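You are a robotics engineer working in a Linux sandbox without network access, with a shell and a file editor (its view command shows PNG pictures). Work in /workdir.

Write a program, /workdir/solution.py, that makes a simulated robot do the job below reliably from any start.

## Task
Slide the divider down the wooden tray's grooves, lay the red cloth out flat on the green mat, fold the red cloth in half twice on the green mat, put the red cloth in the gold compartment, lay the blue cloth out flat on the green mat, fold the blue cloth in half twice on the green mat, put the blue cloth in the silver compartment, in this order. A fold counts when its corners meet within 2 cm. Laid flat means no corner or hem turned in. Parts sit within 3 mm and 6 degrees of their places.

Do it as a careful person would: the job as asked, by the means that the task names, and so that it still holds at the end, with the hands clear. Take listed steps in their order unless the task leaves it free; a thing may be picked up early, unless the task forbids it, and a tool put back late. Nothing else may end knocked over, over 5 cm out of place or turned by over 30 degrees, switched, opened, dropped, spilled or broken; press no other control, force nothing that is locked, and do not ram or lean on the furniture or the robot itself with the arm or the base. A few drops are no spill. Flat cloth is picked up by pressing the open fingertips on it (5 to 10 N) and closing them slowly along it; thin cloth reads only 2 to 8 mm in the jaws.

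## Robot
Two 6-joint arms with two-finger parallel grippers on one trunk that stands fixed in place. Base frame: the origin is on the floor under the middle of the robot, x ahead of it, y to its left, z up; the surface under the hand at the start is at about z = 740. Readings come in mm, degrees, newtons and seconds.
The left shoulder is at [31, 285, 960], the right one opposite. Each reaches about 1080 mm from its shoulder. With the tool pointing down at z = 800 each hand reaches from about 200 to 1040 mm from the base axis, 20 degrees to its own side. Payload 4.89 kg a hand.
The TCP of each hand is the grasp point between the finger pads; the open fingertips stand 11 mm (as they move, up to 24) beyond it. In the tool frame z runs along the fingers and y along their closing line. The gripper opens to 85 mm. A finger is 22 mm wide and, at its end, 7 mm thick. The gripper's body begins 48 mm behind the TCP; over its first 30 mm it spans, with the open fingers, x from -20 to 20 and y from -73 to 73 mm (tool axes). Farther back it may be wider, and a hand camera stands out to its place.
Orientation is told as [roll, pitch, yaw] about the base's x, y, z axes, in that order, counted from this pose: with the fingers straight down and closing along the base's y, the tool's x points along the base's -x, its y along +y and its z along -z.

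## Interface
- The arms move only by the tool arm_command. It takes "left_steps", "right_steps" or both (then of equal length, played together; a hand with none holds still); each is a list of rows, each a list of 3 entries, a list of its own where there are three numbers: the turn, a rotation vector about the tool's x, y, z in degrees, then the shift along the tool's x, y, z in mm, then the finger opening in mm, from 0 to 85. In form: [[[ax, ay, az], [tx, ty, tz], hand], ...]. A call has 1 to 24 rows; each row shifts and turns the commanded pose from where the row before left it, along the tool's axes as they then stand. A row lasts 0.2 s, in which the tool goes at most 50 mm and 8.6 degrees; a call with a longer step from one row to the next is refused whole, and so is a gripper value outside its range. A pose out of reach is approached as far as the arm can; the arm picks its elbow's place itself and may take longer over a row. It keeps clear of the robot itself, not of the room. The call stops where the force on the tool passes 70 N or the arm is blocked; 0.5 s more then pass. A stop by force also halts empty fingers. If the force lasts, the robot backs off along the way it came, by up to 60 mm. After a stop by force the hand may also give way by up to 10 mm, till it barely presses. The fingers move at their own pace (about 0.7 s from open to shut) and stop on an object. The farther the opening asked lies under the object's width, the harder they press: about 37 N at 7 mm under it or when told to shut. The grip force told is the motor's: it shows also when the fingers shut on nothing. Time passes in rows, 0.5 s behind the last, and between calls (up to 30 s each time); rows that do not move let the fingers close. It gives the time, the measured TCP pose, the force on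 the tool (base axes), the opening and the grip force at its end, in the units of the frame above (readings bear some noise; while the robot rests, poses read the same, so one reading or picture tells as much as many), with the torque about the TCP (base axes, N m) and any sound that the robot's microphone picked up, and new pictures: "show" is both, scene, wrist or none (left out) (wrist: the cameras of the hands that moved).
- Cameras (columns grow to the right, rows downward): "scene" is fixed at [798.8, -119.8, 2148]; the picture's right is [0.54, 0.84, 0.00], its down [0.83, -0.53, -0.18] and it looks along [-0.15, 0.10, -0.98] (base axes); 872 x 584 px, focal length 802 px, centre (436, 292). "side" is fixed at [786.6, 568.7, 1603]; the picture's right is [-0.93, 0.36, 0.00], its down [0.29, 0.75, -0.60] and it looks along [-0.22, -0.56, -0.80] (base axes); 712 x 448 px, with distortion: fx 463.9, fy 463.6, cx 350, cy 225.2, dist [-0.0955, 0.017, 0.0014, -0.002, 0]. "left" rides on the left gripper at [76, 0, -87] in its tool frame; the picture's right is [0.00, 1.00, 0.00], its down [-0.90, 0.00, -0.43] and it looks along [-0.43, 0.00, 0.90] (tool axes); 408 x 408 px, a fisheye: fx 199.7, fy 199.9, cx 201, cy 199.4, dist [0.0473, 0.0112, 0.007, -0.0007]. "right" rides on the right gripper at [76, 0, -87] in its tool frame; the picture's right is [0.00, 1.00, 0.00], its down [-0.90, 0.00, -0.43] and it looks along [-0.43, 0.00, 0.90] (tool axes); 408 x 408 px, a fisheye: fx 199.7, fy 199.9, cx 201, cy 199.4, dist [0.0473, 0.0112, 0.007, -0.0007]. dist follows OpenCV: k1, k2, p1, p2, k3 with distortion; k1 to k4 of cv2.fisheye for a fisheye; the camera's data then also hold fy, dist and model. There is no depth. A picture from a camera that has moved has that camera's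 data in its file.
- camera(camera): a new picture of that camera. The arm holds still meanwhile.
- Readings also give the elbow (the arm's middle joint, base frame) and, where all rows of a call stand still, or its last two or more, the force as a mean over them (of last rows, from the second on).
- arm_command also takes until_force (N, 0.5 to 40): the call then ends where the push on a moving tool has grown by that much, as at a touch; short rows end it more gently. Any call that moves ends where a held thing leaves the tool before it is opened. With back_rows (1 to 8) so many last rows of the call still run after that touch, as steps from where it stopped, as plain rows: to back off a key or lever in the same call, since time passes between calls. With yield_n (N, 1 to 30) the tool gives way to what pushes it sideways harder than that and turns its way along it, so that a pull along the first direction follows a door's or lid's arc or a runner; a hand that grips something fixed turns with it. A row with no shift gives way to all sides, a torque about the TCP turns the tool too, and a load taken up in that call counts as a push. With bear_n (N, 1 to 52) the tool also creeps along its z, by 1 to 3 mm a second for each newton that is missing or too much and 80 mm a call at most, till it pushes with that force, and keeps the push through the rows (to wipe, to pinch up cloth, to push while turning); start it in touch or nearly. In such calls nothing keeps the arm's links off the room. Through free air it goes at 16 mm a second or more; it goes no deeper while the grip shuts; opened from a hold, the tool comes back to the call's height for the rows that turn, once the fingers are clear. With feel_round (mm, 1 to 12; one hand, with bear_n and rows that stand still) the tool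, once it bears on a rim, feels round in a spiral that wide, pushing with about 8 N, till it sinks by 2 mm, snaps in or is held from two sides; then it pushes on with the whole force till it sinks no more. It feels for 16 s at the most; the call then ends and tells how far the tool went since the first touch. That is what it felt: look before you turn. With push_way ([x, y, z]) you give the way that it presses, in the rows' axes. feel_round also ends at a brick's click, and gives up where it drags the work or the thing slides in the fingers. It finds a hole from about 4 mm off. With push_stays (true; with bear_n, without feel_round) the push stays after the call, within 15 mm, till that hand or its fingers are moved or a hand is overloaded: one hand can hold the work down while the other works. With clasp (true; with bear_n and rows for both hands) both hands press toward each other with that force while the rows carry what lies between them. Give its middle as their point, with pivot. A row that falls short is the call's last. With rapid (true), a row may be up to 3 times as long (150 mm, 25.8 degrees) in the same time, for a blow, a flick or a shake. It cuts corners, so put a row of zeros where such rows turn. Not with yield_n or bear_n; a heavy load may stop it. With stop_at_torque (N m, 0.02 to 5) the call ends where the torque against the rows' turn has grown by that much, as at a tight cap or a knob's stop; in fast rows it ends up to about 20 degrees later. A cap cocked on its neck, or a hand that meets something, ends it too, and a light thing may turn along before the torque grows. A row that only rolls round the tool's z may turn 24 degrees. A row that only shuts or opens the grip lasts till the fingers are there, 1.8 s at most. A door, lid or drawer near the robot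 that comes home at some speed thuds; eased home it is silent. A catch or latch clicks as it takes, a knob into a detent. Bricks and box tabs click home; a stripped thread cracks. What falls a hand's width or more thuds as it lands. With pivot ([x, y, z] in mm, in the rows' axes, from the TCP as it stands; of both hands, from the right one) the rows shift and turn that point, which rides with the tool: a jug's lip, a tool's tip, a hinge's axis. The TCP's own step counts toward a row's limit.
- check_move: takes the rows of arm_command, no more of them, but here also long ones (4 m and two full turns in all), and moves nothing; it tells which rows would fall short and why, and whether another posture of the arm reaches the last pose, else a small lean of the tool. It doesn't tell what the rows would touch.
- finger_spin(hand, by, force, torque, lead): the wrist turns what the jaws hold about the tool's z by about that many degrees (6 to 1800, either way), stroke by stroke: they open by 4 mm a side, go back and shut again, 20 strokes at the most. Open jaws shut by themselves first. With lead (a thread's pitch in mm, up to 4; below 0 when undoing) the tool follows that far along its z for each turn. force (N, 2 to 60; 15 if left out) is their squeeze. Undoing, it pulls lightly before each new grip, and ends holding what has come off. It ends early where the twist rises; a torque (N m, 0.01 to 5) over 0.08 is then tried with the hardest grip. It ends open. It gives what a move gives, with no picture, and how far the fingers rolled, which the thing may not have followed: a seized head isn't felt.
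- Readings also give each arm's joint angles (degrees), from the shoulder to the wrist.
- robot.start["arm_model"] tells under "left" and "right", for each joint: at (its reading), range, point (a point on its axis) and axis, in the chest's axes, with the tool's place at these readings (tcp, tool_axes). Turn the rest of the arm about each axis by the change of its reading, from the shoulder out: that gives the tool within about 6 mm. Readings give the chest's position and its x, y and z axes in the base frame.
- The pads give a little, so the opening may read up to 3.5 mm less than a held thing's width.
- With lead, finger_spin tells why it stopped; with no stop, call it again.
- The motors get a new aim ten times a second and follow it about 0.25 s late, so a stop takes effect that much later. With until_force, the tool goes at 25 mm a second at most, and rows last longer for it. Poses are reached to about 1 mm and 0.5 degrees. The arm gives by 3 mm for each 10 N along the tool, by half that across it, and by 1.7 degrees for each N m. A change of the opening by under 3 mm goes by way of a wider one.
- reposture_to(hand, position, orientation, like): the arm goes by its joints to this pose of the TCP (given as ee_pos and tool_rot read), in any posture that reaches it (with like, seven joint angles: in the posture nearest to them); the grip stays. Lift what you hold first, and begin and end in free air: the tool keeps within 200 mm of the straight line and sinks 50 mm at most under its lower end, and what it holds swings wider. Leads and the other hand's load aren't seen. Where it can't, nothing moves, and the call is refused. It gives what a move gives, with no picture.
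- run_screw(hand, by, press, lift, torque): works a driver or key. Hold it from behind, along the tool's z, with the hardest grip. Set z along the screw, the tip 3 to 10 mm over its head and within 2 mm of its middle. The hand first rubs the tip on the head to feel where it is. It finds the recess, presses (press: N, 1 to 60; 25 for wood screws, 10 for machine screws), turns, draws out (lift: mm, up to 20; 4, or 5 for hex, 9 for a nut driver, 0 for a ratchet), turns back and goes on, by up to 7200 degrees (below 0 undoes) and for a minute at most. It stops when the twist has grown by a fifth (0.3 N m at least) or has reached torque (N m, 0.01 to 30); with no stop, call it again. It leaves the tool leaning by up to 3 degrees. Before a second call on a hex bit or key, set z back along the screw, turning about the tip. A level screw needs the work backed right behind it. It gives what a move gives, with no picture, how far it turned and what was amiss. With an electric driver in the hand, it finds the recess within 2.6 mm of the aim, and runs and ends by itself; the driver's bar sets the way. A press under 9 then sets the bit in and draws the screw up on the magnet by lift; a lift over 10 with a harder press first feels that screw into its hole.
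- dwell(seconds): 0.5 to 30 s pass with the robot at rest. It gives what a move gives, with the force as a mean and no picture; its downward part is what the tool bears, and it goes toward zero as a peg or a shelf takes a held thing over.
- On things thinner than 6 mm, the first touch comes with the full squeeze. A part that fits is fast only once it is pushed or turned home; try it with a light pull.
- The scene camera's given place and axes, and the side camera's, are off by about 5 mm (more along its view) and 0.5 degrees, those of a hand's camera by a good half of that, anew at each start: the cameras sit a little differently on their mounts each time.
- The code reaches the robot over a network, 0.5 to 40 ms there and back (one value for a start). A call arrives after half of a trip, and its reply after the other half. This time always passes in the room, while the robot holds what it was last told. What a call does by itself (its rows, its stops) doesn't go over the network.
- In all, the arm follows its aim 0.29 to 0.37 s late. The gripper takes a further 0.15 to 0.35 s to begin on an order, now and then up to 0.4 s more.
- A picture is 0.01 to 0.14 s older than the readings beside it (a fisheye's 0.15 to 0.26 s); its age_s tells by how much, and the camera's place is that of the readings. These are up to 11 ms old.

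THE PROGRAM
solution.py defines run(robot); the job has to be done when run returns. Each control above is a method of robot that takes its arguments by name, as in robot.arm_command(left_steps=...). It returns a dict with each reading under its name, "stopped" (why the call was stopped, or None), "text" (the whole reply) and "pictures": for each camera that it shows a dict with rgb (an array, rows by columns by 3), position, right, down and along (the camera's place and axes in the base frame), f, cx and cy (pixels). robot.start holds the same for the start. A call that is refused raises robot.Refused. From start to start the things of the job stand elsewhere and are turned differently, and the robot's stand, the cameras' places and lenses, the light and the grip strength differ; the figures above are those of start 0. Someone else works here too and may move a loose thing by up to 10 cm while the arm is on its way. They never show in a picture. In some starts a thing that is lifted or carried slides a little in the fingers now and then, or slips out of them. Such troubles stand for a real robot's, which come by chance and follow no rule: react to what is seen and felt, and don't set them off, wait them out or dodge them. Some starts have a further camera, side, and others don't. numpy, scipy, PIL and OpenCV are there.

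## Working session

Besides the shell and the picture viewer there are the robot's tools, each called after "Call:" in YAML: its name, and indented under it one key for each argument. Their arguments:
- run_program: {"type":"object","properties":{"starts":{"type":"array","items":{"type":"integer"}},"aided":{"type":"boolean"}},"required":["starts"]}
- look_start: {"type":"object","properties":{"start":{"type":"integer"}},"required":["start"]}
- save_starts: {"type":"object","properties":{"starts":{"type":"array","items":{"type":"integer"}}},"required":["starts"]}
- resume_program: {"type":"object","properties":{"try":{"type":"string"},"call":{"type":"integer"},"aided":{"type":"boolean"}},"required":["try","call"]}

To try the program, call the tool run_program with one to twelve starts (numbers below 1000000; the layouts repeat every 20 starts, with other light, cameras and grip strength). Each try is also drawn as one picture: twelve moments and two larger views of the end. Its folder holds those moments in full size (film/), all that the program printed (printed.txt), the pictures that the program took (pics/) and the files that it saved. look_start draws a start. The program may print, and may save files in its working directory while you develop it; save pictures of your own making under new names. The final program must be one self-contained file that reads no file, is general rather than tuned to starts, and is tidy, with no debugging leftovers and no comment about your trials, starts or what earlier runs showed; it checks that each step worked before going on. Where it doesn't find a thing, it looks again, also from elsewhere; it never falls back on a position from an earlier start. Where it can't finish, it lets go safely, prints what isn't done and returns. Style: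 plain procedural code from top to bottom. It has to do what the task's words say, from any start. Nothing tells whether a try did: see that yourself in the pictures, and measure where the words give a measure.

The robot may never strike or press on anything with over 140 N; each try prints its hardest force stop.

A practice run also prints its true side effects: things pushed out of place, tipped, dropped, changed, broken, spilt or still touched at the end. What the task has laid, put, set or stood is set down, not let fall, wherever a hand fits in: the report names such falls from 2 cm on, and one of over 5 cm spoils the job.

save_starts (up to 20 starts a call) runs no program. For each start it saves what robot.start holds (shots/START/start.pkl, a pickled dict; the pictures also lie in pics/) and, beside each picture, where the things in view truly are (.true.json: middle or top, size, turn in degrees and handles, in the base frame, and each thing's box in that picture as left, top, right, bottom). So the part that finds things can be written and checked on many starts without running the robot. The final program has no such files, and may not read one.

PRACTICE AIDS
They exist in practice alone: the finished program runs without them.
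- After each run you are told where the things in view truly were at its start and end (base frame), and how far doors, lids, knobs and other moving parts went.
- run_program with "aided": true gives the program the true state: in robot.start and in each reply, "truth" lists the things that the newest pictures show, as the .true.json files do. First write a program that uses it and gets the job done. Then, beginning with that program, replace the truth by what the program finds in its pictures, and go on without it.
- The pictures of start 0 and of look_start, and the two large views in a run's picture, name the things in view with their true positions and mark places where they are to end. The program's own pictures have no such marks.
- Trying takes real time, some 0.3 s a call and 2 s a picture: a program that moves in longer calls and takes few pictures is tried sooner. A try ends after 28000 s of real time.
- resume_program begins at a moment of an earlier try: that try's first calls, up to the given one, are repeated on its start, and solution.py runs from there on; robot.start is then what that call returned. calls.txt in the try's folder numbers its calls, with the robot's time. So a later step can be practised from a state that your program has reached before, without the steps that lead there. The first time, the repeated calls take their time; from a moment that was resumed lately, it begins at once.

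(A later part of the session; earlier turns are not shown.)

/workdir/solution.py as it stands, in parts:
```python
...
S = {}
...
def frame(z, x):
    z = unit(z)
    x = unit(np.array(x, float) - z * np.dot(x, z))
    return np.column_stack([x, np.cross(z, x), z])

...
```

```bash
mkdir -p /workdir/src && cd /workdir/src && cat > a_base.py <<'E'
import re

import cv2
import numpy as np
from scipy.ndimage import gaussian_filter1d, map_coordinates
from scipy.spatial.transform import Rotation
import time, pickle, traceback  #dbg

HANDS = ('left', 'right')
SIDE = {'left': 1, 'right': -1}
FINGERS_DOWN = np.diag([-1.0, 1.0, -1.0])
TIP = 25.0                      # fingertips beyond the TCP, fingers nearly shut
HALF_FINGER = 11.0
CAMERA_PLACE = np.array([76.0, 0.0, -87.0])
CAMERA_TILT = 25.5

state = {}


def log(*a):  #dbg
    with open('log.txt', 'a') as f:  #dbg
        print('%6.1f' % state['reply']['clock'], *[np.round(x, 1).tolist() if isinstance(x, (np.ndarray, float, np.floating)) else x for x in a], file=f)  #dbg


# ---------------------------------------------------------------- geometry

def unit(v):
    return np.asarray(v, float) / np.linalg.norm(v)


def across(v):
    return np.array([-v[1], v[0]])


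def at(xy, z):
    return np.array([xy[0], xy[1], z], float)


def heading(degrees):
    return np.array([np.cos(np.radians(degrees)), np.sin(np.radians(degrees))])


def angle_of(v):
    return np.degrees(np.arctan2(v[1], v[0]))


def wrap(degrees, period=360.0, middle=0.0):
    return (degrees - middle + period / 2) % period - period / 2 + middle


def distance(a, b):
    return float(np.linalg.norm(np.asarray(a) - np.asarray(b)))


def tilted(axis, degrees):
    """Turn about a level axis."""
    return Rotation.from_rotvec(np.radians(degrees) * at(axis, 0)).as_matrix()


def yawed(degrees):
    return Rotation.from_euler('z', degrees, degrees=True).as_matrix()


def turned(v, degrees):
    return yawed(degrees)[:2, :2] @ v


def down(yaw):
    """Tool axes with the fingers pointing down."""
    return yawed(yaw) @ FINGERS_DOWN


def fit_line(points):
    """A point, the direction and the largest deviation of the best line."""
    middle = points.mean(0)
    way = np.linalg.svd(points - middle, full_matrices=False)[2][0]
    if way @ (points[-1] - points[0]) < 0:
        way = -way
    return middle, way, np.abs((points - middle) @ across(way)).max()


def crossing(a, b):
    return a[0] + np.linalg.solve(np.c_[a[1], -b[1]], b[0] - a[0])[0] * a[1]


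def area(outline):
    x, y = outline.T
    return 0.5 * np.sum(x * np.roll(y, -1) - y * np.roll(x, -1))


def bounding_box(points):
    """Middle, direction of the long sides, length and width."""
    middle, (a, b), turn = cv2.minAreaRect(points.astype(np.float32))
    return np.array(middle), heading(turn if a >= b else turn + 90), max(a, b), min(a, b)


# ---------------------------------------------------------------- moving

def measured(hand):
    reply = state['reply']
    turn = Rotation.from_euler('xyz', reply[hand + '_tool_rot'], degrees=True).as_matrix()
    return np.array(reply[hand + '_ee_pos'], float), turn @ FINGERS_DOWN


def place_of(hand):
    return state['aim'][hand][0]


def axes_of(hand):
    return state['aim'][hand][1]


def opening_of(hand):
    return state['reply'][hand + '_opening']


def fill_in(hand, way):
    """A waypoint is (place, axes, opening); None keeps the value before it."""
    last = (*state['aim'][hand], state['grip'][hand])
    full = [last]
    for point in way:
        last = tuple(old if new is None else new for old, new in zip(last, point))
        full.append(last)
    return full


def rows_needed(a, b, step):
    turn = np.degrees(Rotation.from_matrix(a[1].T @ b[1]).magnitude())
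    return max(1, int(np.ceil(max(distance(a[0], b[0]) / step, turn / 8.4))))


def rows_between(a, b, count):
    axes = a[1]
    turn = Rotation.from_matrix(axes.T @ b[1]).as_rotvec() / count
    shift = (np.asarray(b[0], float) - a[0]) / count
    rows = []
    for _ in range(count):
        rows.append([np.degrees(turn).tolist(), (axes.T @ shift).tolist(), float(b[2])])
        axes = axes @ Rotation.from_rotvec(turn).as_matrix()
    return rows


def move(ways, step=48.0, rest=0, **options):
    """Takes the hands together through their waypoints and returns why it stopped, or None."""
    full = {h: fill_in(h, list(way) + [(None, None, None)] * rest) for h, way in ways.items()}
    rows, legs = {h: [] for h in ways}, []
    for leg in range(len(next(iter(full.values()))) - 1):
        count = max(rows_needed(way[leg], way[leg + 1], step) for way in full.values())
        legs += [leg] * count
        for h, way in full.items():
            rows[h] += rows_between(way[leg], way[leg + 1], count)
    t0 = time.time()  #dbg
    for first in range(0, len(legs), 24):
        reply = state['reply'] = state['robot'].arm_command(
            **{h + '_steps': r[first:first + 24] for h, r in rows.items()}, **options)
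        if reply['stopped']:
            break
    if reply.get('truth'): state['truth'] = reply['truth']  #dbg
    extra = [l for l in reply['text'].splitlines() if not l.startswith(('left_', 'right_', 'chest', 'clock', 'left joints', 'right joints'))]  #dbg
    log('move', len(legs), 'real %.0f' % (time.time() - t0), *['| %s e%s p%s r%s f%s o%s g%s' % (h[0], np.round(measured(h)[0] - full[h][-1][0]).astype(int).tolist(), np.round(reply[h + '_ee_pos'], 1).tolist(), np.round(reply[h + '_tool_rot']).astype(int).tolist(), np.round(reply[h + '_wrist_force']).astype(int).tolist(), reply[h + '_opening'], round(reply[h + '_gripper_force'])) for h in ways], *(['EXTRA'] + extra if extra else []))  #dbg
    row = re.search(r'stopped in row (\d+)', reply['text'])
    leg = legs[min(first + int(row.group(1)), len(legs)) - 1] if row else legs[-1]
    for h, way in full.items():
        place, axes, state['grip'][h] = way[leg + 1]
        if reply['stopped'] or 'out of reach' in reply['text']:
            place, axes = measured(h)
        elif 'bear_n' in options:
            place = measured(h)[0]
        state['aim'][h] = (np.asarray(place, float), axes)
    if reply['stopped'] and 'left the tool' in reply['text']:
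        move({h: way[leg + 1:] for h, way in full.items()}, step, **options)
        return 'slipped'
    return reply['stopped']


def parked(hand):
    return [520.0, 420.0 * SIDE[hand], 1000.0], down(-45 * SIDE[hand]), None


def other(hand):
    return 'right' if hand == 'left' else 'left'


# ---------------------------------------------------------------- pictures

def project(picture, points):
    d = np.asarray(points, float) - picture['position']
    x, y, z = d @ picture['right'], d @ picture['down'], d @ picture['along']
    if picture.get('model') == 'fisheye':
        r = np.maximum(np.hypot(x, y), 1e-9)
        t = np.arctan2(r, z)
        k = picture['dist']
        scale = t * (1 + k[0] * t**2 + k[1] * t**4 + k[2] * t**6 + k[3] * t**8) / r
    else:
        scale = 1 / z
    u = picture['cx'] + picture['f'] * x * scale
    v = picture['cy'] + picture.get('fy', picture['f']) * y * scale
    return np.stack([u, v], -1)


def sample(picture, points):
    """The picture's colours at a grid of points in the base frame."""
    uv = project(picture, points).astype(np.float32)
    return cv2.remap(picture['rgb'], uv[..., 0], uv[..., 1], cv2.INTER_CUBIC).astype(np.float32)


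def top_view(picture, middle, half, z):
    """The level plane at height z, 1 mm a pixel, rows along x and columns along y."""
    steps = np.arange(-half, half + 1.0)
    x, y = np.meshgrid(middle[0] + steps, middle[1] + steps, indexing='ij')
    return sample(picture, np.stack([x, y, np.full_like(x, z)], -1))


def tool_frame(picture):
    sin, cos = np.sin(np.radians(CAMERA_TILT)), np.cos(np.radians(CAMERA_TILT))
    x = -cos * picture['down'] - sin * picture['along']
    z = -sin * picture['down'] + cos * picture['along']
    axes = np.column_stack([x, picture['right'], z])
    return picture['position'] - axes @ CAMERA_PLACE, axes


def snap(camera):
    state['reply'] = state['robot'].camera(camera=camera)
    if state['reply'].get('truth'): state['truth'] = state['reply']['truth']  #dbg
    picture = dict(state['reply']['pictures'][camera])
    for key in ('position', 'right', 'down', 'along'):
        picture[key] = np.array(picture[key], float)
    if camera in state['mount']:
        picture['position'] += tool_frame(picture)[1] @ state['mount'][camera]
    return picture


def mount_error(picture):
    """How far a hand camera sits off its given place, judged by where it sees the open fingertips."""
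    place, axes = tool_frame(picture)
    steps = np.arange(-12, 12.1, 0.2)
    normals, offsets = [], []
    for sign in (1, -1):
        tip = np.array([9.1, sign * 46.0, 9.6])
        y, z = np.meshgrid(tip[1] + steps, tip[2] + steps)
        grey = sample(picture, place + np.stack([np.full_like(y, tip[0]), y, z], -1) @ axes.T)[..., 1]
        finger, ground = np.percentile(grey[:30], 15), np.median(grey[-10:])
        dark = grey < 0.4 * finger + 0.6 * ground
        wide = np.nonzero(dark.sum(1) > 17)[0]
        if ground < finger + 25 or not len(wide) or not 20 < wide.max() < len(steps) - 12:
            return None
        seen = tip + [0, steps[dark[wide.max() - 8]].mean(), steps[wide.max()]]
        ray = unit(seen - CAMERA_PLACE)
        normals.append(np.eye(3) - np.outer(ray, ray))
        offsets.append(normals[-1] @ (tip - CAMERA_PLACE))
    error = np.linalg.lstsq(np.vstack(normals), np.concatenate(offsets), rcond=None)[0]
    return error if np.linalg.norm(error) < 10 else None


def calibrate(hand):
    """Holds the open fingers over the plain mat to find the hand camera's true place."""
    for yaw in (-45, -90, 0):
        move({hand: [(at(state['mat'], state['z'] + 110), down(yaw * SIDE[hand]), 85)],
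              other(hand): [parked(other(hand))]}, rest=2)
        picture = snap(hand)
        pickle.dump(picture, open('cal_%s.pkl' % hand, 'wb'))  #dbg
        error = mount_error(picture)
        log('MOUNT', hand, error)  #dbg
        if error is not None:
            state['mount'][hand] = error
            return


def begin(robot):
    state.update(robot=robot, reply=robot.start, mount={}, missed=[])
    state['aim'] = {h: measured(h) for h in HANDS}
    state['grip'] = {h: 85.0 for h in HANDS}
    state['truth'] = robot.start.get('truth') or []  #dbg


E
cat > dbg.py <<'E'
IDS = {(530.2, 182.0): 0, (530.0, 182.6): 1, (558.9, 203.3): 2, (680.9, 247.4): 3, (683.3, 234.6): 4, (526.0, 194.1): 5, (579.3, 181.5): 6, (397.5, 591.0): 7, (559.1, 234.7): 8, (583.7, 130.8): 9, (514.0, 223.3): 10, (542.5, 141.5): 11}  #dbg
def which(robot):  #dbg
    p = robot.start['left_ee_pos']  #dbg
    return IDS[min(IDS, key=lambda k: abs(k[0] - p[0]) + abs(k[1] - p[1]))]  #dbg
def truth(name):  #dbg
    return next((t for t in state['truth'] if t['name'] == name), None)  #dbg
def keep(picture, xy, colour, outline, tag, marks=()):  #dbg
    n = state['n'] = state.get('n', 0) + 1  #dbg
    t = truth(colour + ' cloth')  #dbg
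    pickle.dump(dict(pic=picture, xy=xy, colour=colour, truth=t, tag=tag), open('v%02d.pkl' % n, 'wb'))  #dbg
    im = top_view(picture, xy, 280, state['z'] + 2)[:, :, ::-1].astype(np.uint8).copy()  #dbg
    for q in marks:  #dbg
        cv2.circle(im, tuple(int(v) for v in (q - xy + 280)[::-1]), 6, (0, 255, 255), 1)  #dbg
    cv2.putText(im, '%s %s' % (tag, '%.0f' % (t['top_z'] - 741) if t else ''), (100, 92), 0, 1.0, (0, 255, 255), 2)  #dbg
    cv2.imwrite('v%02d.png' % n, im)  #dbg
    log('LOOK', n, tag, *(['area', area(outline), 'box', np.array(bounding_box(outline)[2:]), 'mid', bounding_box(outline)[0]] if outline is not None else []), *(['top', t['top_z']] if t else []))  #dbg
def film(hands, tag):  #dbg
    for h in hands:  #dbg
        pic = snap(h)  #dbg
        im = cv2.resize(pic['rgb'][140:270, 136:266, ::-1], (200, 200), interpolation=cv2.INTER_CUBIC)  #dbg
        im = (255 * (im / 255.0) ** 0.7).astype(np.uint8)  #dbg
        cv2.putText(im, '%s %s %.1f' % (h[0], tag, opening_of(h)), (2, 12), 0, 0.45, (0, 255, 255), 1)  #dbg
        n = state['c'] = state.get('c', 0) + 1  #dbg
        cv2.imwrite('c%02d_%s_%s.png' % (n, tag, h), im)  #dbg
E
cat > b_cloth.py <<'E'
# ---------------------------------------------------------------- seeing cloth

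CLOTH = 254.0                   # side of a cloth
PINCH = 28.0                    # opening from which a ridge is gathered


def colour_mask(view, colour):
    r, g, b = cv2.split(cv2.GaussianBlur(view, (0, 0), 0.8))
    total = r + g + b + 25
    if colour == 'red':
        return (r - np.maximum(g, b)) / total > 0.13
    return ((b - g) / total > 0.035) & ((b - r) / total > 0.11)


def outlines(mask, middle, least):
    """Outlines of the patches in a top view, anticlockwise in steps of 1 mm."""
    mask = cv2.morphologyEx(mask.astype(np.uint8), cv2.MORPH_OPEN, np.ones((3, 3), np.uint8))
    found = []
    for contour in cv2.findContours(mask, cv2.RETR_EXTERNAL, cv2.CHAIN_APPROX_NONE)[0]:
        if cv2.contourArea(contour) < least:
            continue
        points = contour[:, 0, ::-1] - len(mask) // 2 + np.asarray(middle, float)
        points = gaussian_filter1d(points if area(points) > 0 else points[::-1], 1.2, axis=0, mode='wrap')
        points = np.vstack([points, points[:1]])
        run = np.r_[0, np.cumsum(np.linalg.norm(np.diff(points, axis=0), axis=1))]
        steps = np.arange(0, run[-1])
        found.append(np.c_[np.interp(steps, run, points[:, 0]), np.interp(steps, run, points[:, 1])])
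    return found


def look_at_cloth(colour, xy, height=195.0, hand='right', tag=''):
    """The outline of the cloth round xy, or None."""
    move({hand: [(at(xy + [70, 0], state['z'] + height), down(0), 85)], other(hand): [parked(other(hand))]}, rest=2)
    picture = snap(hand)
    found = outlines(colour_mask(top_view(picture, xy, 280, state['z'] + 2), colour), xy, 3000)
    outline = min(found, key=lambda o: distance(o.mean(0), xy), default=None)
    keep(picture, xy, colour, outline, tag)  #dbg
    return outline


def straight_run(outline, start, sign):
    """Index of the point up to which the outline runs straight on from a corner."""
    count = len(outline)
    length = 12
    while length < min(300, count // 2):
        part = outline[(start + sign * np.arange(3, length + 4)) % count]
        if np.abs((part - part[0]) @ across(unit(part[-1] - part[0]))).max() > 2.5 + 0.025 * length:
            break
        length += 4
    part = outline[(start + sign * np.arange(3, length)) % count]
    aside = across(unit(part[max(5, len(part) - 25)] - part[0]))
    reach = (part - part[0]) @ unit(part[-1] - part[0]) - 3 * np.abs((part - part[0]) @ aside)
    return (start + sign * (3 + np.argmax(reach))) % count


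def find_corners(outline):
    """The outline's corners; the lower the doubt, the more one looks like a corner of the cloth itself."""
    count = len(outline)
    before, after = outline - np.roll(outline, 12, 0), np.roll(outline, -12, 0) - outline
    bend = wrap(angle_of(after.T) - angle_of(before.T))
    corners = []
    for i in range(count):
        if bend[i] < 40 or bend[i] < bend[np.arange(i - 10, i + 11) % count].max():
            continue
        a = fit_line(outline[np.arange(i - 26, i - 3) % count])
        b = fit_line(outline[np.arange(i + 4, i + 27) % count])
        inner = 180 - wrap(angle_of(b[1]) - angle_of(a[1]))
        tip = crossing(a, b) if 35 < inner < 145 else outline[i]
        blunt = distance(tip, outline[i])
        tip = tip if blunt <= 5 else outline[i]
        ends = [outline[straight_run(outline, i, sign)] for sign in (-1, 1)]
        shortest = min(distance(end, tip) for end in ends)
        doubt = (abs(inner - 90) / 12 + max(0, blunt - 2) / 1.5 + max(0, a[2] + b[2] - 1.2)
                 - min(shortest, 100) / 50)
        corners.append(dict(index=i, tip=tip, ends=ends, ways=[-a[1], b[1]], into=unit(b[1] - a[1]), doubt=doubt))
    return corners


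def four_corners(outline):
    """Corners of a roughly four-sided outline, anticlockwise, and how far each side strays from straight."""
    middle, way, _, _ = bounding_box(outline)
    ends = [np.argmax((outline - middle) @ turned(way, 45 + 90 * k)) for k in range(4)]
    sides = [np.roll(outline, -a, 0)[:(b - a) % len(outline) + 1] for a, b in zip(ends, ends[1:] + ends[:1])]
    strays = [np.abs((s - s[0]) @ across(unit(s[-1] - s[0]))).max() if len(s) > 20 else 99.0 for s in sides]
    return outline[ends], np.array(strays)


def flaws(outline):
    """By how many mm each hem of a spread cloth is wavy or turned in, and by how many it is out of square."""
    corners, strays = four_corners(outline)
    lengths = np.linalg.norm(np.roll(corners, -1, 0) - corners, axis=1)
    short = np.maximum(0, CLOTH - 3 - lengths)
    askew = abs(distance(corners[0], corners[2]) - distance(corners[1], corners[3]))
    log('FLAWS', 'len', lengths, 'stray', strays, 'askew', askew)  #dbg
    return strays + (np.roll(short, 1) + np.roll(short, -1)) / 2, askew


# ---------------------------------------------------------------- handling cloth

def tip_pose(xy, height, axes, opening):
    """Waypoint with the fingertips this high over the surface."""
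    return at(xy, state['z'] + height) - axes[:, 2] * TIP, axes, opening


def tip_of(hand):
    return (place_of(hand) + axes_of(hand)[:, 2] * TIP)[:2]


def shifted(hand, xy=(0, 0), z=0.0, opening=None):
    return place_of(hand) + at(xy, z), None, opening


def bear(hands, force):
    return move({h: [(None, None, None)] * 2 for h in hands}, bear_n=force)


def touch(spots, opening, force):
    """Sets the fingertips down on spots, given as {hand: (xy, axes)}, and presses."""
    move({h: [tip_pose(xy - axes[:2, 2] * 60, 110, axes, opening)] for h, (xy, axes) in spots.items()})
    move({h: [tip_pose(xy, height, axes, opening) for height in (45, 14, 6)] for h, (xy, axes) in spots.items()})
    bear(spots, force)


def lift_off(hands):
    move({h: [shifted(h, z=15), shifted(h, z=100)] for h in hands})


def holds(hands):
    return all(opening_of(h) > 0.8 for h in hands)


def pinch(spots, opening, force=7, pinned=None):
    """Gathers a ridge of cloth between the fingers. With pinned, the finger on that side stays where it is."""
    touch(spots, opening, force)
    stages = np.linspace(opening, 0, int(opening // 5) + 1)[1:]
    ways = {h: [] for h in spots}
    for h, way in ways.items():
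        for stage in stages:
            if pinned:
                way.append(shifted(h, pinned[h] * (opening - stage) / 2))
            way.append((None, None, stage))
        way.append((None, None, 0))
    move(ways, bear_n=force)
    if any(opening_of(h) > 3.2 and state['reply'][h + '_gripper_force'] < 20 for h in spots):
        bear(spots, 3)
    log('PINCH', [opening_of(h) for h in spots])  #dbg
    if holds(spots):
        return True
    state['missed'] += [spots[h][0] for h in spots if not holds([h])]
    move({h: [(None, None, stage) for stage in (opening / 2, opening)] for h in spots}, bear_n=3)
    lift_off(spots)
    return False


def iron_out(outward, opening, pull=0.0):
    """Lets go of a ridge by smoothing it down toward the hem, then draws the cloth on by pull."""
    bear(outward, 4)
    ways = {h: [shifted(h, way * stage / 2, opening=stage) for stage in np.linspace(0, opening, 7)[1:]]
            + [shifted(h, way * (opening / 2 + pull))] for h, way in outward.items()}
    move(ways, step=7, rest=1, bear_n=4)
    lift_off(outward)


def misses_near(xy):
    return sum(distance(xy, spot) < 40 for spot in state['missed'])


def shake_out(hand, corner):
    """Hangs the cloth from one corner, shakes it and draws it out across the mat."""
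    misses = misses_near(corner['tip'])
    xy = corner['tip'] + corner['into'] * (24 + 10 * min(misses, 3))
    yaw = wrap(angle_of(corner['into']) + 90 * (1 + misses % 2), 180, -30 * SIDE[hand])
    opening = PINCH + 4 + 8 * min(misses, 3)
    move({hand: [tip_pose(xy, 140, down(yaw), opening)], other(hand): [parked(other(hand))]})
    if not pinch({hand: (xy, down(yaw))}, opening):
        return
    way = unit([1, SIDE[hand]])
    turn = wrap(angle_of(-way) - angle_of(corner['into']))
    if abs(yaw + turn + 30 * SIDE[hand]) > 130:
        turn -= 180 * np.sign(turn)
    start, end = state['mat'] - way * 205, state['mat'] + way * 160
    axes = down(yaw + turn)
    move({hand: [tip_pose(xy, 140, down(yaw), 0), tip_pose(xy, 260, down(yaw), 0),
                 tip_pose((xy + start) / 2, 370, down(yaw + turn / 2), 0), tip_pose(start, 370, axes, 0)]})
    move({hand: [shifted(hand, z=40), shifted(hand, z=-30)] * 2 + [shifted(hand)]}, step=150, rapid=True)
    move({hand: [tip_pose(start + way * 40, 320, axes, 0), tip_pose(end - way * 30, 26, axes, 0),
                 tip_pose(end, 8, axes, 0)]}, step=40)
    iron_out({hand: way * 0}, opening + 6)
    state['missed'] = []


def left_first(a, b):
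    return (a, b) if a[1] > b[1] else (b, a)


def side_by_side(a, b, leans=None):
    """Spots for both hands, closing across the line from b to a and leaning apart where they are close."""
    along = unit(a - b)
    if leans is None:
        leans = [np.clip((135 - distance(a, b)) / 4, 0, 18)] * 2
    turn = angle_of(along) - 90
    return {h: (xy, tilted(across(along), lean * SIDE[h]) @ down(turn - 90 * SIDE[h]))
            for h, xy, lean in zip(HANDS, (a, b), leans)}, turn


def carry(spots, stations, **options):
    """Moves both hands as a pair. A station is: middle, height, turn of the pair, span, tilt."""
    first_turn = angle_of(spots['left'][0] - spots['right'][0]) - 90
    ways = {h: [] for h in HANDS}
    for middle, height, turn, span, tilt in stations:
        along = heading(90 + turn)
        for h in HANDS:
            axes = tilted(along, tilt) @ yawed(turn - first_turn) @ spots[h][1]
            ways[h].append(tip_pose(middle + SIDE[h] * along * span / 2, height, axes, None))
    return move(ways, **options)


def best_hem(outline, corners):
    """The most promising piece of hem for two hands: its ends, the way into the cloth, and whether it is whole."""
    best, best_score = None, -np.inf
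    for corner in corners:
        for k in (0, 1):
            ends = [(corner['ends'][k], None)]
            ends += [(c['tip'], c) for c in corners if c is not corner and c['doubt'] < 2.5
                     and (c['index'] - corner['index']) * (2 * k - 1) % len(outline) < 1.2 * CLOTH]
            for end, second in ends:
                length = distance(end, corner['tip'])
                if corner['doubt'] > 1.5 or not 105 < length < 1.05 * CLOTH:
                    continue
                along = unit(end - corner['tip'])
                turn = abs(wrap(angle_of(along) - 90, 180))
                if along @ corner['ways'][k] < 0.8 or (second and -along @ second['ways'][1 - k] < 0.8):
                    continue
                if turn > 70 and length < 200:
                    continue
                whole = second is not None and length > 0.85 * CLOTH
                score = (length / 60 - corner['doubt'] + 3 * whole - max(0, turn - 60) / 30
                         + (0.5 - second['doubt'] if second else 0)
                         - 4 * (misses_near(end) + misses_near(corner['tip'])))
                if score > max(best_score, 0):
                    inward = across(along) * (2 * k - 1)
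                    best, best_score = (corner['tip'], end if second else end - along * 6, inward, whole), score
    return best


def lay_by_hem(a, b, inward, whole):
    """Hangs the cloth from a hem with both hands and draws it down onto the mat. Returns the way it was drawn."""
    a, b = left_first(a, b)
    along = unit(a - b)
    inset = inward * (8 + PINCH / 2)
    spots, turn = side_by_side(a + inset - along * 14, b + inset + along * 14)
    if not pinch(spots, PINCH):
        return None
    middle, span = (a + b) / 2 + inset, distance(a, b) - 29
    way = -turned(inward, -turn)
    hang = CLOTH - PINCH - 8
    end = state['mat'] + way * (CLOTH / 2 - PINCH - 8)
    start = end - way * (hang + 85)
    top = hang + (25 if whole else 75)
    carry(spots, [(middle, 40, turn, span, 0), (middle, 110, turn, span, 0),
                  ((middle + start) / 2, top, turn / 2, span, 0), (start, top, 0, span, 0)], rest=2)
    if distance(a, b) < CLOTH - 8:
        carry(spots, [(start, top, 0, span + 40, 0)], until_force=3)
        span = distance(tip_of('left'), tip_of('right')) - 4
    carry(spots, [(start, hang + 18, 0, span, 0), (start + way * 45, hang - 5, 0, span, 0),
                  (end - way * 20, 45, 0, span, 0), (end + way * 8, 24, 0, span, 0)], step=35, rest=1)
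    carry(spots, [(end - way * 8, 6, 0, span, 0)], step=10)
    iron_out({h: way for h in HANDS}, PINCH, 26)
    state['missed'] = []
    return way


def smooth(a, b, inward, length):
    """Presses on two corners and draws the cloth along the mat, which rolls out the hem behind."""
    a, b = left_first(a, b)
    along = unit(a - b)
    spots, _ = side_by_side(a + inward * 9 - along * 11, b + inward * 9 + along * 11)
    touch(spots, 4, 5)
    move({h: [shifted(h, -inward * length + along * SIDE[h] * 1.5)] for h in HANDS}, step=8, rest=1, bear_n=5)
    lift_off(HANDS)


def lay_flat(colour):
    """Works the cloth that lies on the mat until it is flat; returns its outline, or None."""
    drawn = None
    for attempt in range(9):
        outline = look_at_cloth(colour, state['mat'], tag='it%d' % attempt)
        if outline is None:
            return None
        hems, askew = flaws(outline)
        if hems.max() < 4.5 and askew < 16:
            return outline
        if drawn is not None and area(outline) > 0.85 * CLOTH**2:
            corners, _ = four_corners(outline)
            k = np.argmin((corners + np.roll(corners, -1, 0)) @ drawn)
            if hems[k] < 12 and hems[k - 2] >= hems.max() - 4:
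                a, b = corners[k], corners[(k + 1) % 4]
                log('SMOOTH')  #dbg
                smooth(a, b, across(unit(b - a)), 45)
                drawn = None
                continue
        corners = find_corners(outline)
        hem = best_hem(outline, corners)
        log('HEM', hem)  #dbg
        if hem:
            drawn = lay_by_hem(*hem)
        else:
            corner = min(corners, key=lambda c: c['doubt'] - distance(c['tip'], outline.mean(0)) / 60 + 2 * misses_near(c['tip']))
            shake_out('left' if corner['tip'][1] > state['mat'][1] else 'right', corner)
            drawn = None
    return None


def fold_over(spots, turn, opening, force, new_turn, tilt=-38):
    """Lifts the cloth by the line between the hands so that both halves hang, and lays it down toward the robot."""
    if not pinch(spots, opening, force):
        return False
    film(HANDS, 'pinched')  #dbg
    a, b = spots['left'][0], spots['right'][0]
    middle, span = (a + b) / 2, distance(a, b) - 1
    way = -heading(new_turn)
    hang = (CLOTH - opening) / 2
    end = state['mat'] + way * (CLOTH / 4 - opening / 2)
    start = end - way * (hang + 65)
    top = hang + 20
    carry(spots, [(middle, 40, turn, span, 0), (middle, top, turn, span, 0), (start, top, new_turn, span, 0)],
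          step=35, rest=1)
    film(HANDS, 'hung')  #dbg
    carry(spots, [(start + way * 35, hang - 3, new_turn, span, tilt * 0.2), (end - way * 30, 25, new_turn, span, tilt * 0.9),
                  (end, 11, new_turn, span, tilt)], step=25, rest=1)
    move({h: [(None, None, 14), (None, None, 14), shifted(h, way * 22, 8), shifted(h, way * 45, 40),
              shifted(h, way * 45, 110)] for h in HANDS})
    return True


def fold_once(outline, stagger):
    corners, _ = four_corners(outline)
    middles = (corners + np.roll(corners, -1, 0)) / 2
    k = np.argmax(middles[:, 1])
    a, b = middles[k], middles[k - 2]
    along = unit(a - b)
    shift = -across(along) * stagger / 2
    spots, turn = side_by_side(a - along * 14 + shift, b + along * 14 + shift)
    return fold_over(spots, turn, PINCH, 7, 45)


def fold_again(outline, hem, spine, slide, opening, force):
    corners, _ = four_corners(outline)
    middles = (corners + np.roll(corners, -1, 0)) / 2
    k = np.argmax(middles @ heading(45))
    middle, along = (middles[k] + middles[k - 2]) / 2, unit(middles[k] - middles[k - 2])
    band = outline[np.abs((outline - middle) @ across(along)) < opening / 2 + 7]
    reach = (band - middle) @ along
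    a = middle + along * (np.median(reach[reach > 0]) - hem[1] - HALF_FINGER)
    b = middle + along * (np.median(reach[reach < 0]) + spine[1] + HALF_FINGER)
    spots, turn = side_by_side(a, b, (hem[0], spine[0]))
    if slide:
        xy, axes = spots['left']
        move({'left': [tip_pose(xy, 130, axes, opening)], 'right': [tip_pose(b - along * 100, 130, spots['right'][1], opening)]})
        touch({'left': (xy - along * 8, axes)}, opening, 4)
        move({'left': [shifted('left', -along * slide)]}, step=5, rest=1, bear_n=4)
        move({'left': [shifted('left', z=10), shifted('left', along * 20, 60)]})
    return fold_over(spots, turn, opening, force, 0)


def stow(outline, goal, bite, opening, offset):
    corners, _ = four_corners(outline)
    middles = (corners + np.roll(corners, -1, 0)) / 2
    k = np.argmin(middles[:, 0])
    inward = across(unit(corners[(k + 1) % 4] - corners[k]))
    depth = distance(middles[k], middles[k - 2])
    xy = middles[k] + inward * (bite + opening / 2) - across(inward) * offset
    yaw = wrap(angle_of(inward) + 90, 180, -90)
    move({'left': [tip_pose(xy, 140, down(yaw), opening)], 'right': [parked('right')]})
    if not pinch({'left': (xy, down(yaw))}, opening, 8, {'left': inward}):
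        return False
    film(['left'], 'pinched')  #dbg
    xy = tip_of('left')
    turn = -angle_of(inward)
    way = np.array([-1.0, 0.0])
    axes = down(yaw + turn)
    hang = depth - bite - opening
    goal = goal + across(way) * offset
    end = goal + way * (depth / 2 - bite - opening - 4)
    start = goal - way * 66
    move({'left': [tip_pose(xy + inward * 15, 40, down(yaw), 0), tip_pose(xy + inward * 55, hang + 20, down(yaw), 0),
                   tip_pose(xy + inward * 55, hang + 75, down(yaw), 0), tip_pose(start, hang + 75, axes, 0)]}, step=35, rest=2)
    film(['left'], 'hung')  #dbg
    move({'left': [tip_pose(start, hang + 20, axes, 0), tip_pose(start + way * 15, hang + 2, axes, 0),
                   tip_pose(end - way * 10, 28, axes, 0), tip_pose(end, 14, axes, 0)]}, step=20)
    iron_out({'left': way}, opening)
    return True


E
cat > e9.py <<'E'
def run(robot):
    begin(robot)
    state.update(mat=np.array([614.0, 15.0]), z=741.0)
    k = which(robot)
    colour = 'red' if k % 4 == 0 else 'blue'
    stagger, hem, spine, slide = [(12, (0, -11), (10, 1), 0), (12, (8, 2), (8, -2), 0), (6, (8, 0), (8, 1), 0), (4, (8, 2), (8, 1), 15), (12, (0, 0), (16, 1), 0), (10, (0, -11), (0, -9), 0)][k % 6]
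    bite, g, offset = [(-3, 32, 0), (-3, 40, 0), (-3, 32, 35)][(k // 2) % 3]
    log('VARIANT', colour, stagger, hem, spine, slide, bite, g, offset)
    try:
        xy = np.array(truth(colour + ' cloth')['centre'][:2])
        for h in HANDS:
            calibrate(h)
        outline = None
        for attempt in range(3):
            pile = look_at_cloth(colour, xy, 140, tag='pile')
            if pile is None:
                break
            shake_out('right', min(find_corners(pile), key=lambda c: c['doubt'] + 2 * misses_near(c['tip'])))
            if not state['missed']:
                outline = lay_flat(colour)
                break
        if outline is not None:
            fold_once(outline, stagger)
            outline = look_at_cloth(colour, state['mat'], tag='fold1')
            flaws(outline)
            fold_again(outline, hem, spine, slide, 28 if k < 6 else 36, 8)
            outline = look_at_cloth(colour, state['mat'], 140, tag='fold2')
            flaws(outline)
            goal = np.array([527.0 if colour == 'red' else 701.0, 330])
            stow(outline, goal, bite, g, offset)
            look_at_cloth(colour, goal, 140, 'left', tag='stowed')
    except Exception:
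        log(traceback.format_exc())
E
cat > ../build.sh <<'E'
#!/bin/bash
cd /workdir/src && cat a_base.py dbg.py "$@" > ../solution.py && python3 -m py_compile ../solution.py && echo built
E
chmod +x ../build.sh; ../build.sh b_cloth.py e9.py
cd /workdir && python3 - <<'E'
import pickle,glob,numpy as np
import solution as S
S.state.update(z=741.0,reply={'clock':0})
S.log=lambda *a: print(*[np.round(x,1).tolist() if isinstance(x,(np.ndarray,float,np.floating)) else x for x in a])
for s in (0,2,4):
    D=pickle.load(open(f'runs/004_start{s}/D.pkl','rb'))
    for k in ('L0','L1','L2','L3','R0','R2','R3'):
        p={a:(np.array(b,float) if a in('position','right','down','along') else b) for a,b in D[k].items()}
        e=S.mount_error(p); print(s,k,None if e is None else e.round(1),end='; ')
    print()
for f in ['0/v05','0/v07','6/v04','6/v05','7/v05','7/v06','6/v06','3/v02']:
    d=pickle.load(open(f'runs/008_start{f}.pkl','rb')); p=d['pic']
    p={a:(np.array(b,float) if a in('position','right','down','along') else b) for a,b in p.items()}
    o=S.outlines(S.colour_mask(S.top_view(p,d['xy'],280,743),d['colour']),d['xy'],3000)[0]
    print(f,S.flaws(o),S.best_hem(o,S.find_corners(o)))
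E
```

```text
built
0 L0 [ 1.7 -0.7 -4.3]; 0 L1 [ 2.4 -0.5 -4.5]; 0 L2 [ 2.4 -0.8 -4.6]; 0 L3 [ 1.9 -0.6 -4.4]; 0 R0 [-0.3 -0.6 -1.8]; 0 R2 [ 0.  -0.6 -1.8]; 0 R3 [-0.1 -0.5 -1.9]; 
2 L0 None; 2 L1 [-2.4  1.   4.8]; 2 L2 [-2.5  0.9  4.7]; 2 L3 [-2.9  0.9  4.9]; 2 R0 None; 2 R2 [ 0.7  1.5 -1.3]; 2 R3 [ 0.4  1.6 -1.1]; 
4 L0 None; 4 L1 [ 0.1 -0.3 -1. ]; 4 L2 [ 0.2 -0.6 -1.1]; 4 L3 [-0.4 -0.5 -1. ]; 4 R0 None; 4 R2 [-0.6  0.5 -2.3]; 4 R3 [-0.7  0.6 -2.4]; 
FLAWS len [246.4, 223.1, 252.6, 222.8] stray [2.8, 3.8, 5.2, 3.7] askew 1.4Traceback (most recent call last):
  File "<stdin>", line 15, in <module>
  File "/workdir/solution.py", line 538, in best_hem
    - 4 * (misses_near(end) + misses_near(corner['tip'])))
           ~~~~~~~~~~~^^^^^
  File "/workdir/solution.py", line 464, in misses_near
    return sum(distance(xy, spot) < 40 for spot in state['missed'])
                                                   ~~~~~^^^^^^^^^^
KeyError: 'missed'
```

```bash
cd /workdir && cat > T.py <<'E'
import pickle,glob,numpy as np,cv2
import solution as S
S.state.update(z=741.0,reply={'clock':0},missed=[],mat=np.array([614.,15.]),mount={})
S.log=lambda *a: print(*[np.round(x,1).tolist() if isinstance(x,(np.ndarray,float,np.floating)) else x for x in a])
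def arr(p): return {a:(np.array(b,float) if a in('position','right','down','along') else b) for a,b in p.items()}
def load(f):
    d=pickle.load(open(f,'rb')); d['pic']=arr(d['pic'])
    o=S.outlines(S.colour_mask(S.top_view(d['pic'],d['xy'],280,743),d['colour']),d['xy'],3000)
    d['o']=min(o,key=lambda o:S.distance(o.mean(0),d['xy'])) if o else None
    return d
E
python3 - <<'E'
from T import *
for f in ['0/v05','0/v07','6/v04','6/v05','7/v05','7/v06','6/v06','3/v02']:
    o=load(f'runs/008_start{f}.pkl')['o']
    print(f,S.flaws(o)[0].round(1),S.best_hem(o,S.find_corners(o)))
E
```

```text
FLAWS len [246.4, 223.1, 252.6, 222.8] stray [2.8, 3.8, 5.2, 3.7] askew 1.4
0/v05 [30.9  6.1 33.3  6. ] (array([ 487.39920172, -108.89101675]), array([487.93056441, 137.4341284 ]), array([ 0.99999767, -0.00215715]), True)
FLAWS len [243.9, 226.3, 247.6, 235.1] stray [2.2, 4.2, 12.0, 7.9] askew 1.7
0/v07 [22.5  9.5 32.3 13.2] (array([ 489.69430772, -105.71784023]), array([491.01681046, 138.35330337]), array([ 0.99998532, -0.00541843]), True)
FLAWS len [254.9, 250.2, 237.8, 228.3] stray [4.7, 13.4, 15.7, 2.9] askew 0.8
6/v04 [16.4 20.  27.4  9.5] (array([ 472.59819604, -104.80288913]), array([485.55395099, 151.00829936]), array([ 0.99871996, -0.05058094]), True)
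FLAWS len [255.3, 252.5, 253.4, 245.8] stray [4.0, 2.7, 7.8, 17.0] askew 9.9
6/v05 [ 6.6  2.7 10.5 17. ] (array([ 734.39813985, -114.97190873]), array([741.80200226, 138.48262268]), array([-0.99957361,  0.02919934]), True)
FLAWS len [244.6, 234.6, 237.9, 245.9] stray [5.8, 7.0, 6.7, 4.0] askew 1.2
7/v05 [16.5 16.7 17.4 13.7] (array([ 727.92210732, -146.77087381]), array([765.15715608,  89.92959   ]), array([-0.98785198,  0.15539774]), True)
FLAWS len [249.6, 243.3, 243.9, 249.8] stray [2.5, 4.1, 6.3, 2.9] askew 0.8
7/v06 [ 6.9  8.3 10.8  7.1] (array([ 746.99985961, -104.65281666]), array([736.6907642 , 146.09034342]), array([-0.99915588, -0.04107946]), True)
FLAWS len [247.0, 124.3, 254.9, 126.6] stray [3.5, 3.6, 2.5, 13.6] askew 16.1
6/v06 [129.    5.6 128.   15.6] (array([741.97736744, -28.30031559]), array([535.36506072, 126.50518417]), array([-0.59961884, -0.80028573]), True)
FLAWS len [214.5, 178.9, 101.4, 211.9] stray [6.9, 6.4, 19.4, 31.7] askew 40.9
3/v02 [ 62.5  99.4  75.  124.7] (array([591.36656926,  87.27047808]), array([ 556.16114238, -127.5692558 ]), array([ 0.98683808, -0.1617115 ]), True)
```

```bash
cd /workdir && sed -i 's/if hems.max() < 4.5 and askew < 16:/if hems.max() < 7 + attempt \/ 2 and askew < 18:/; s/for attempt in range(9):/for attempt in range(7):/' src/b_cloth.py && ./build.sh b_cloth.py e9.py
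```

```text
built
```

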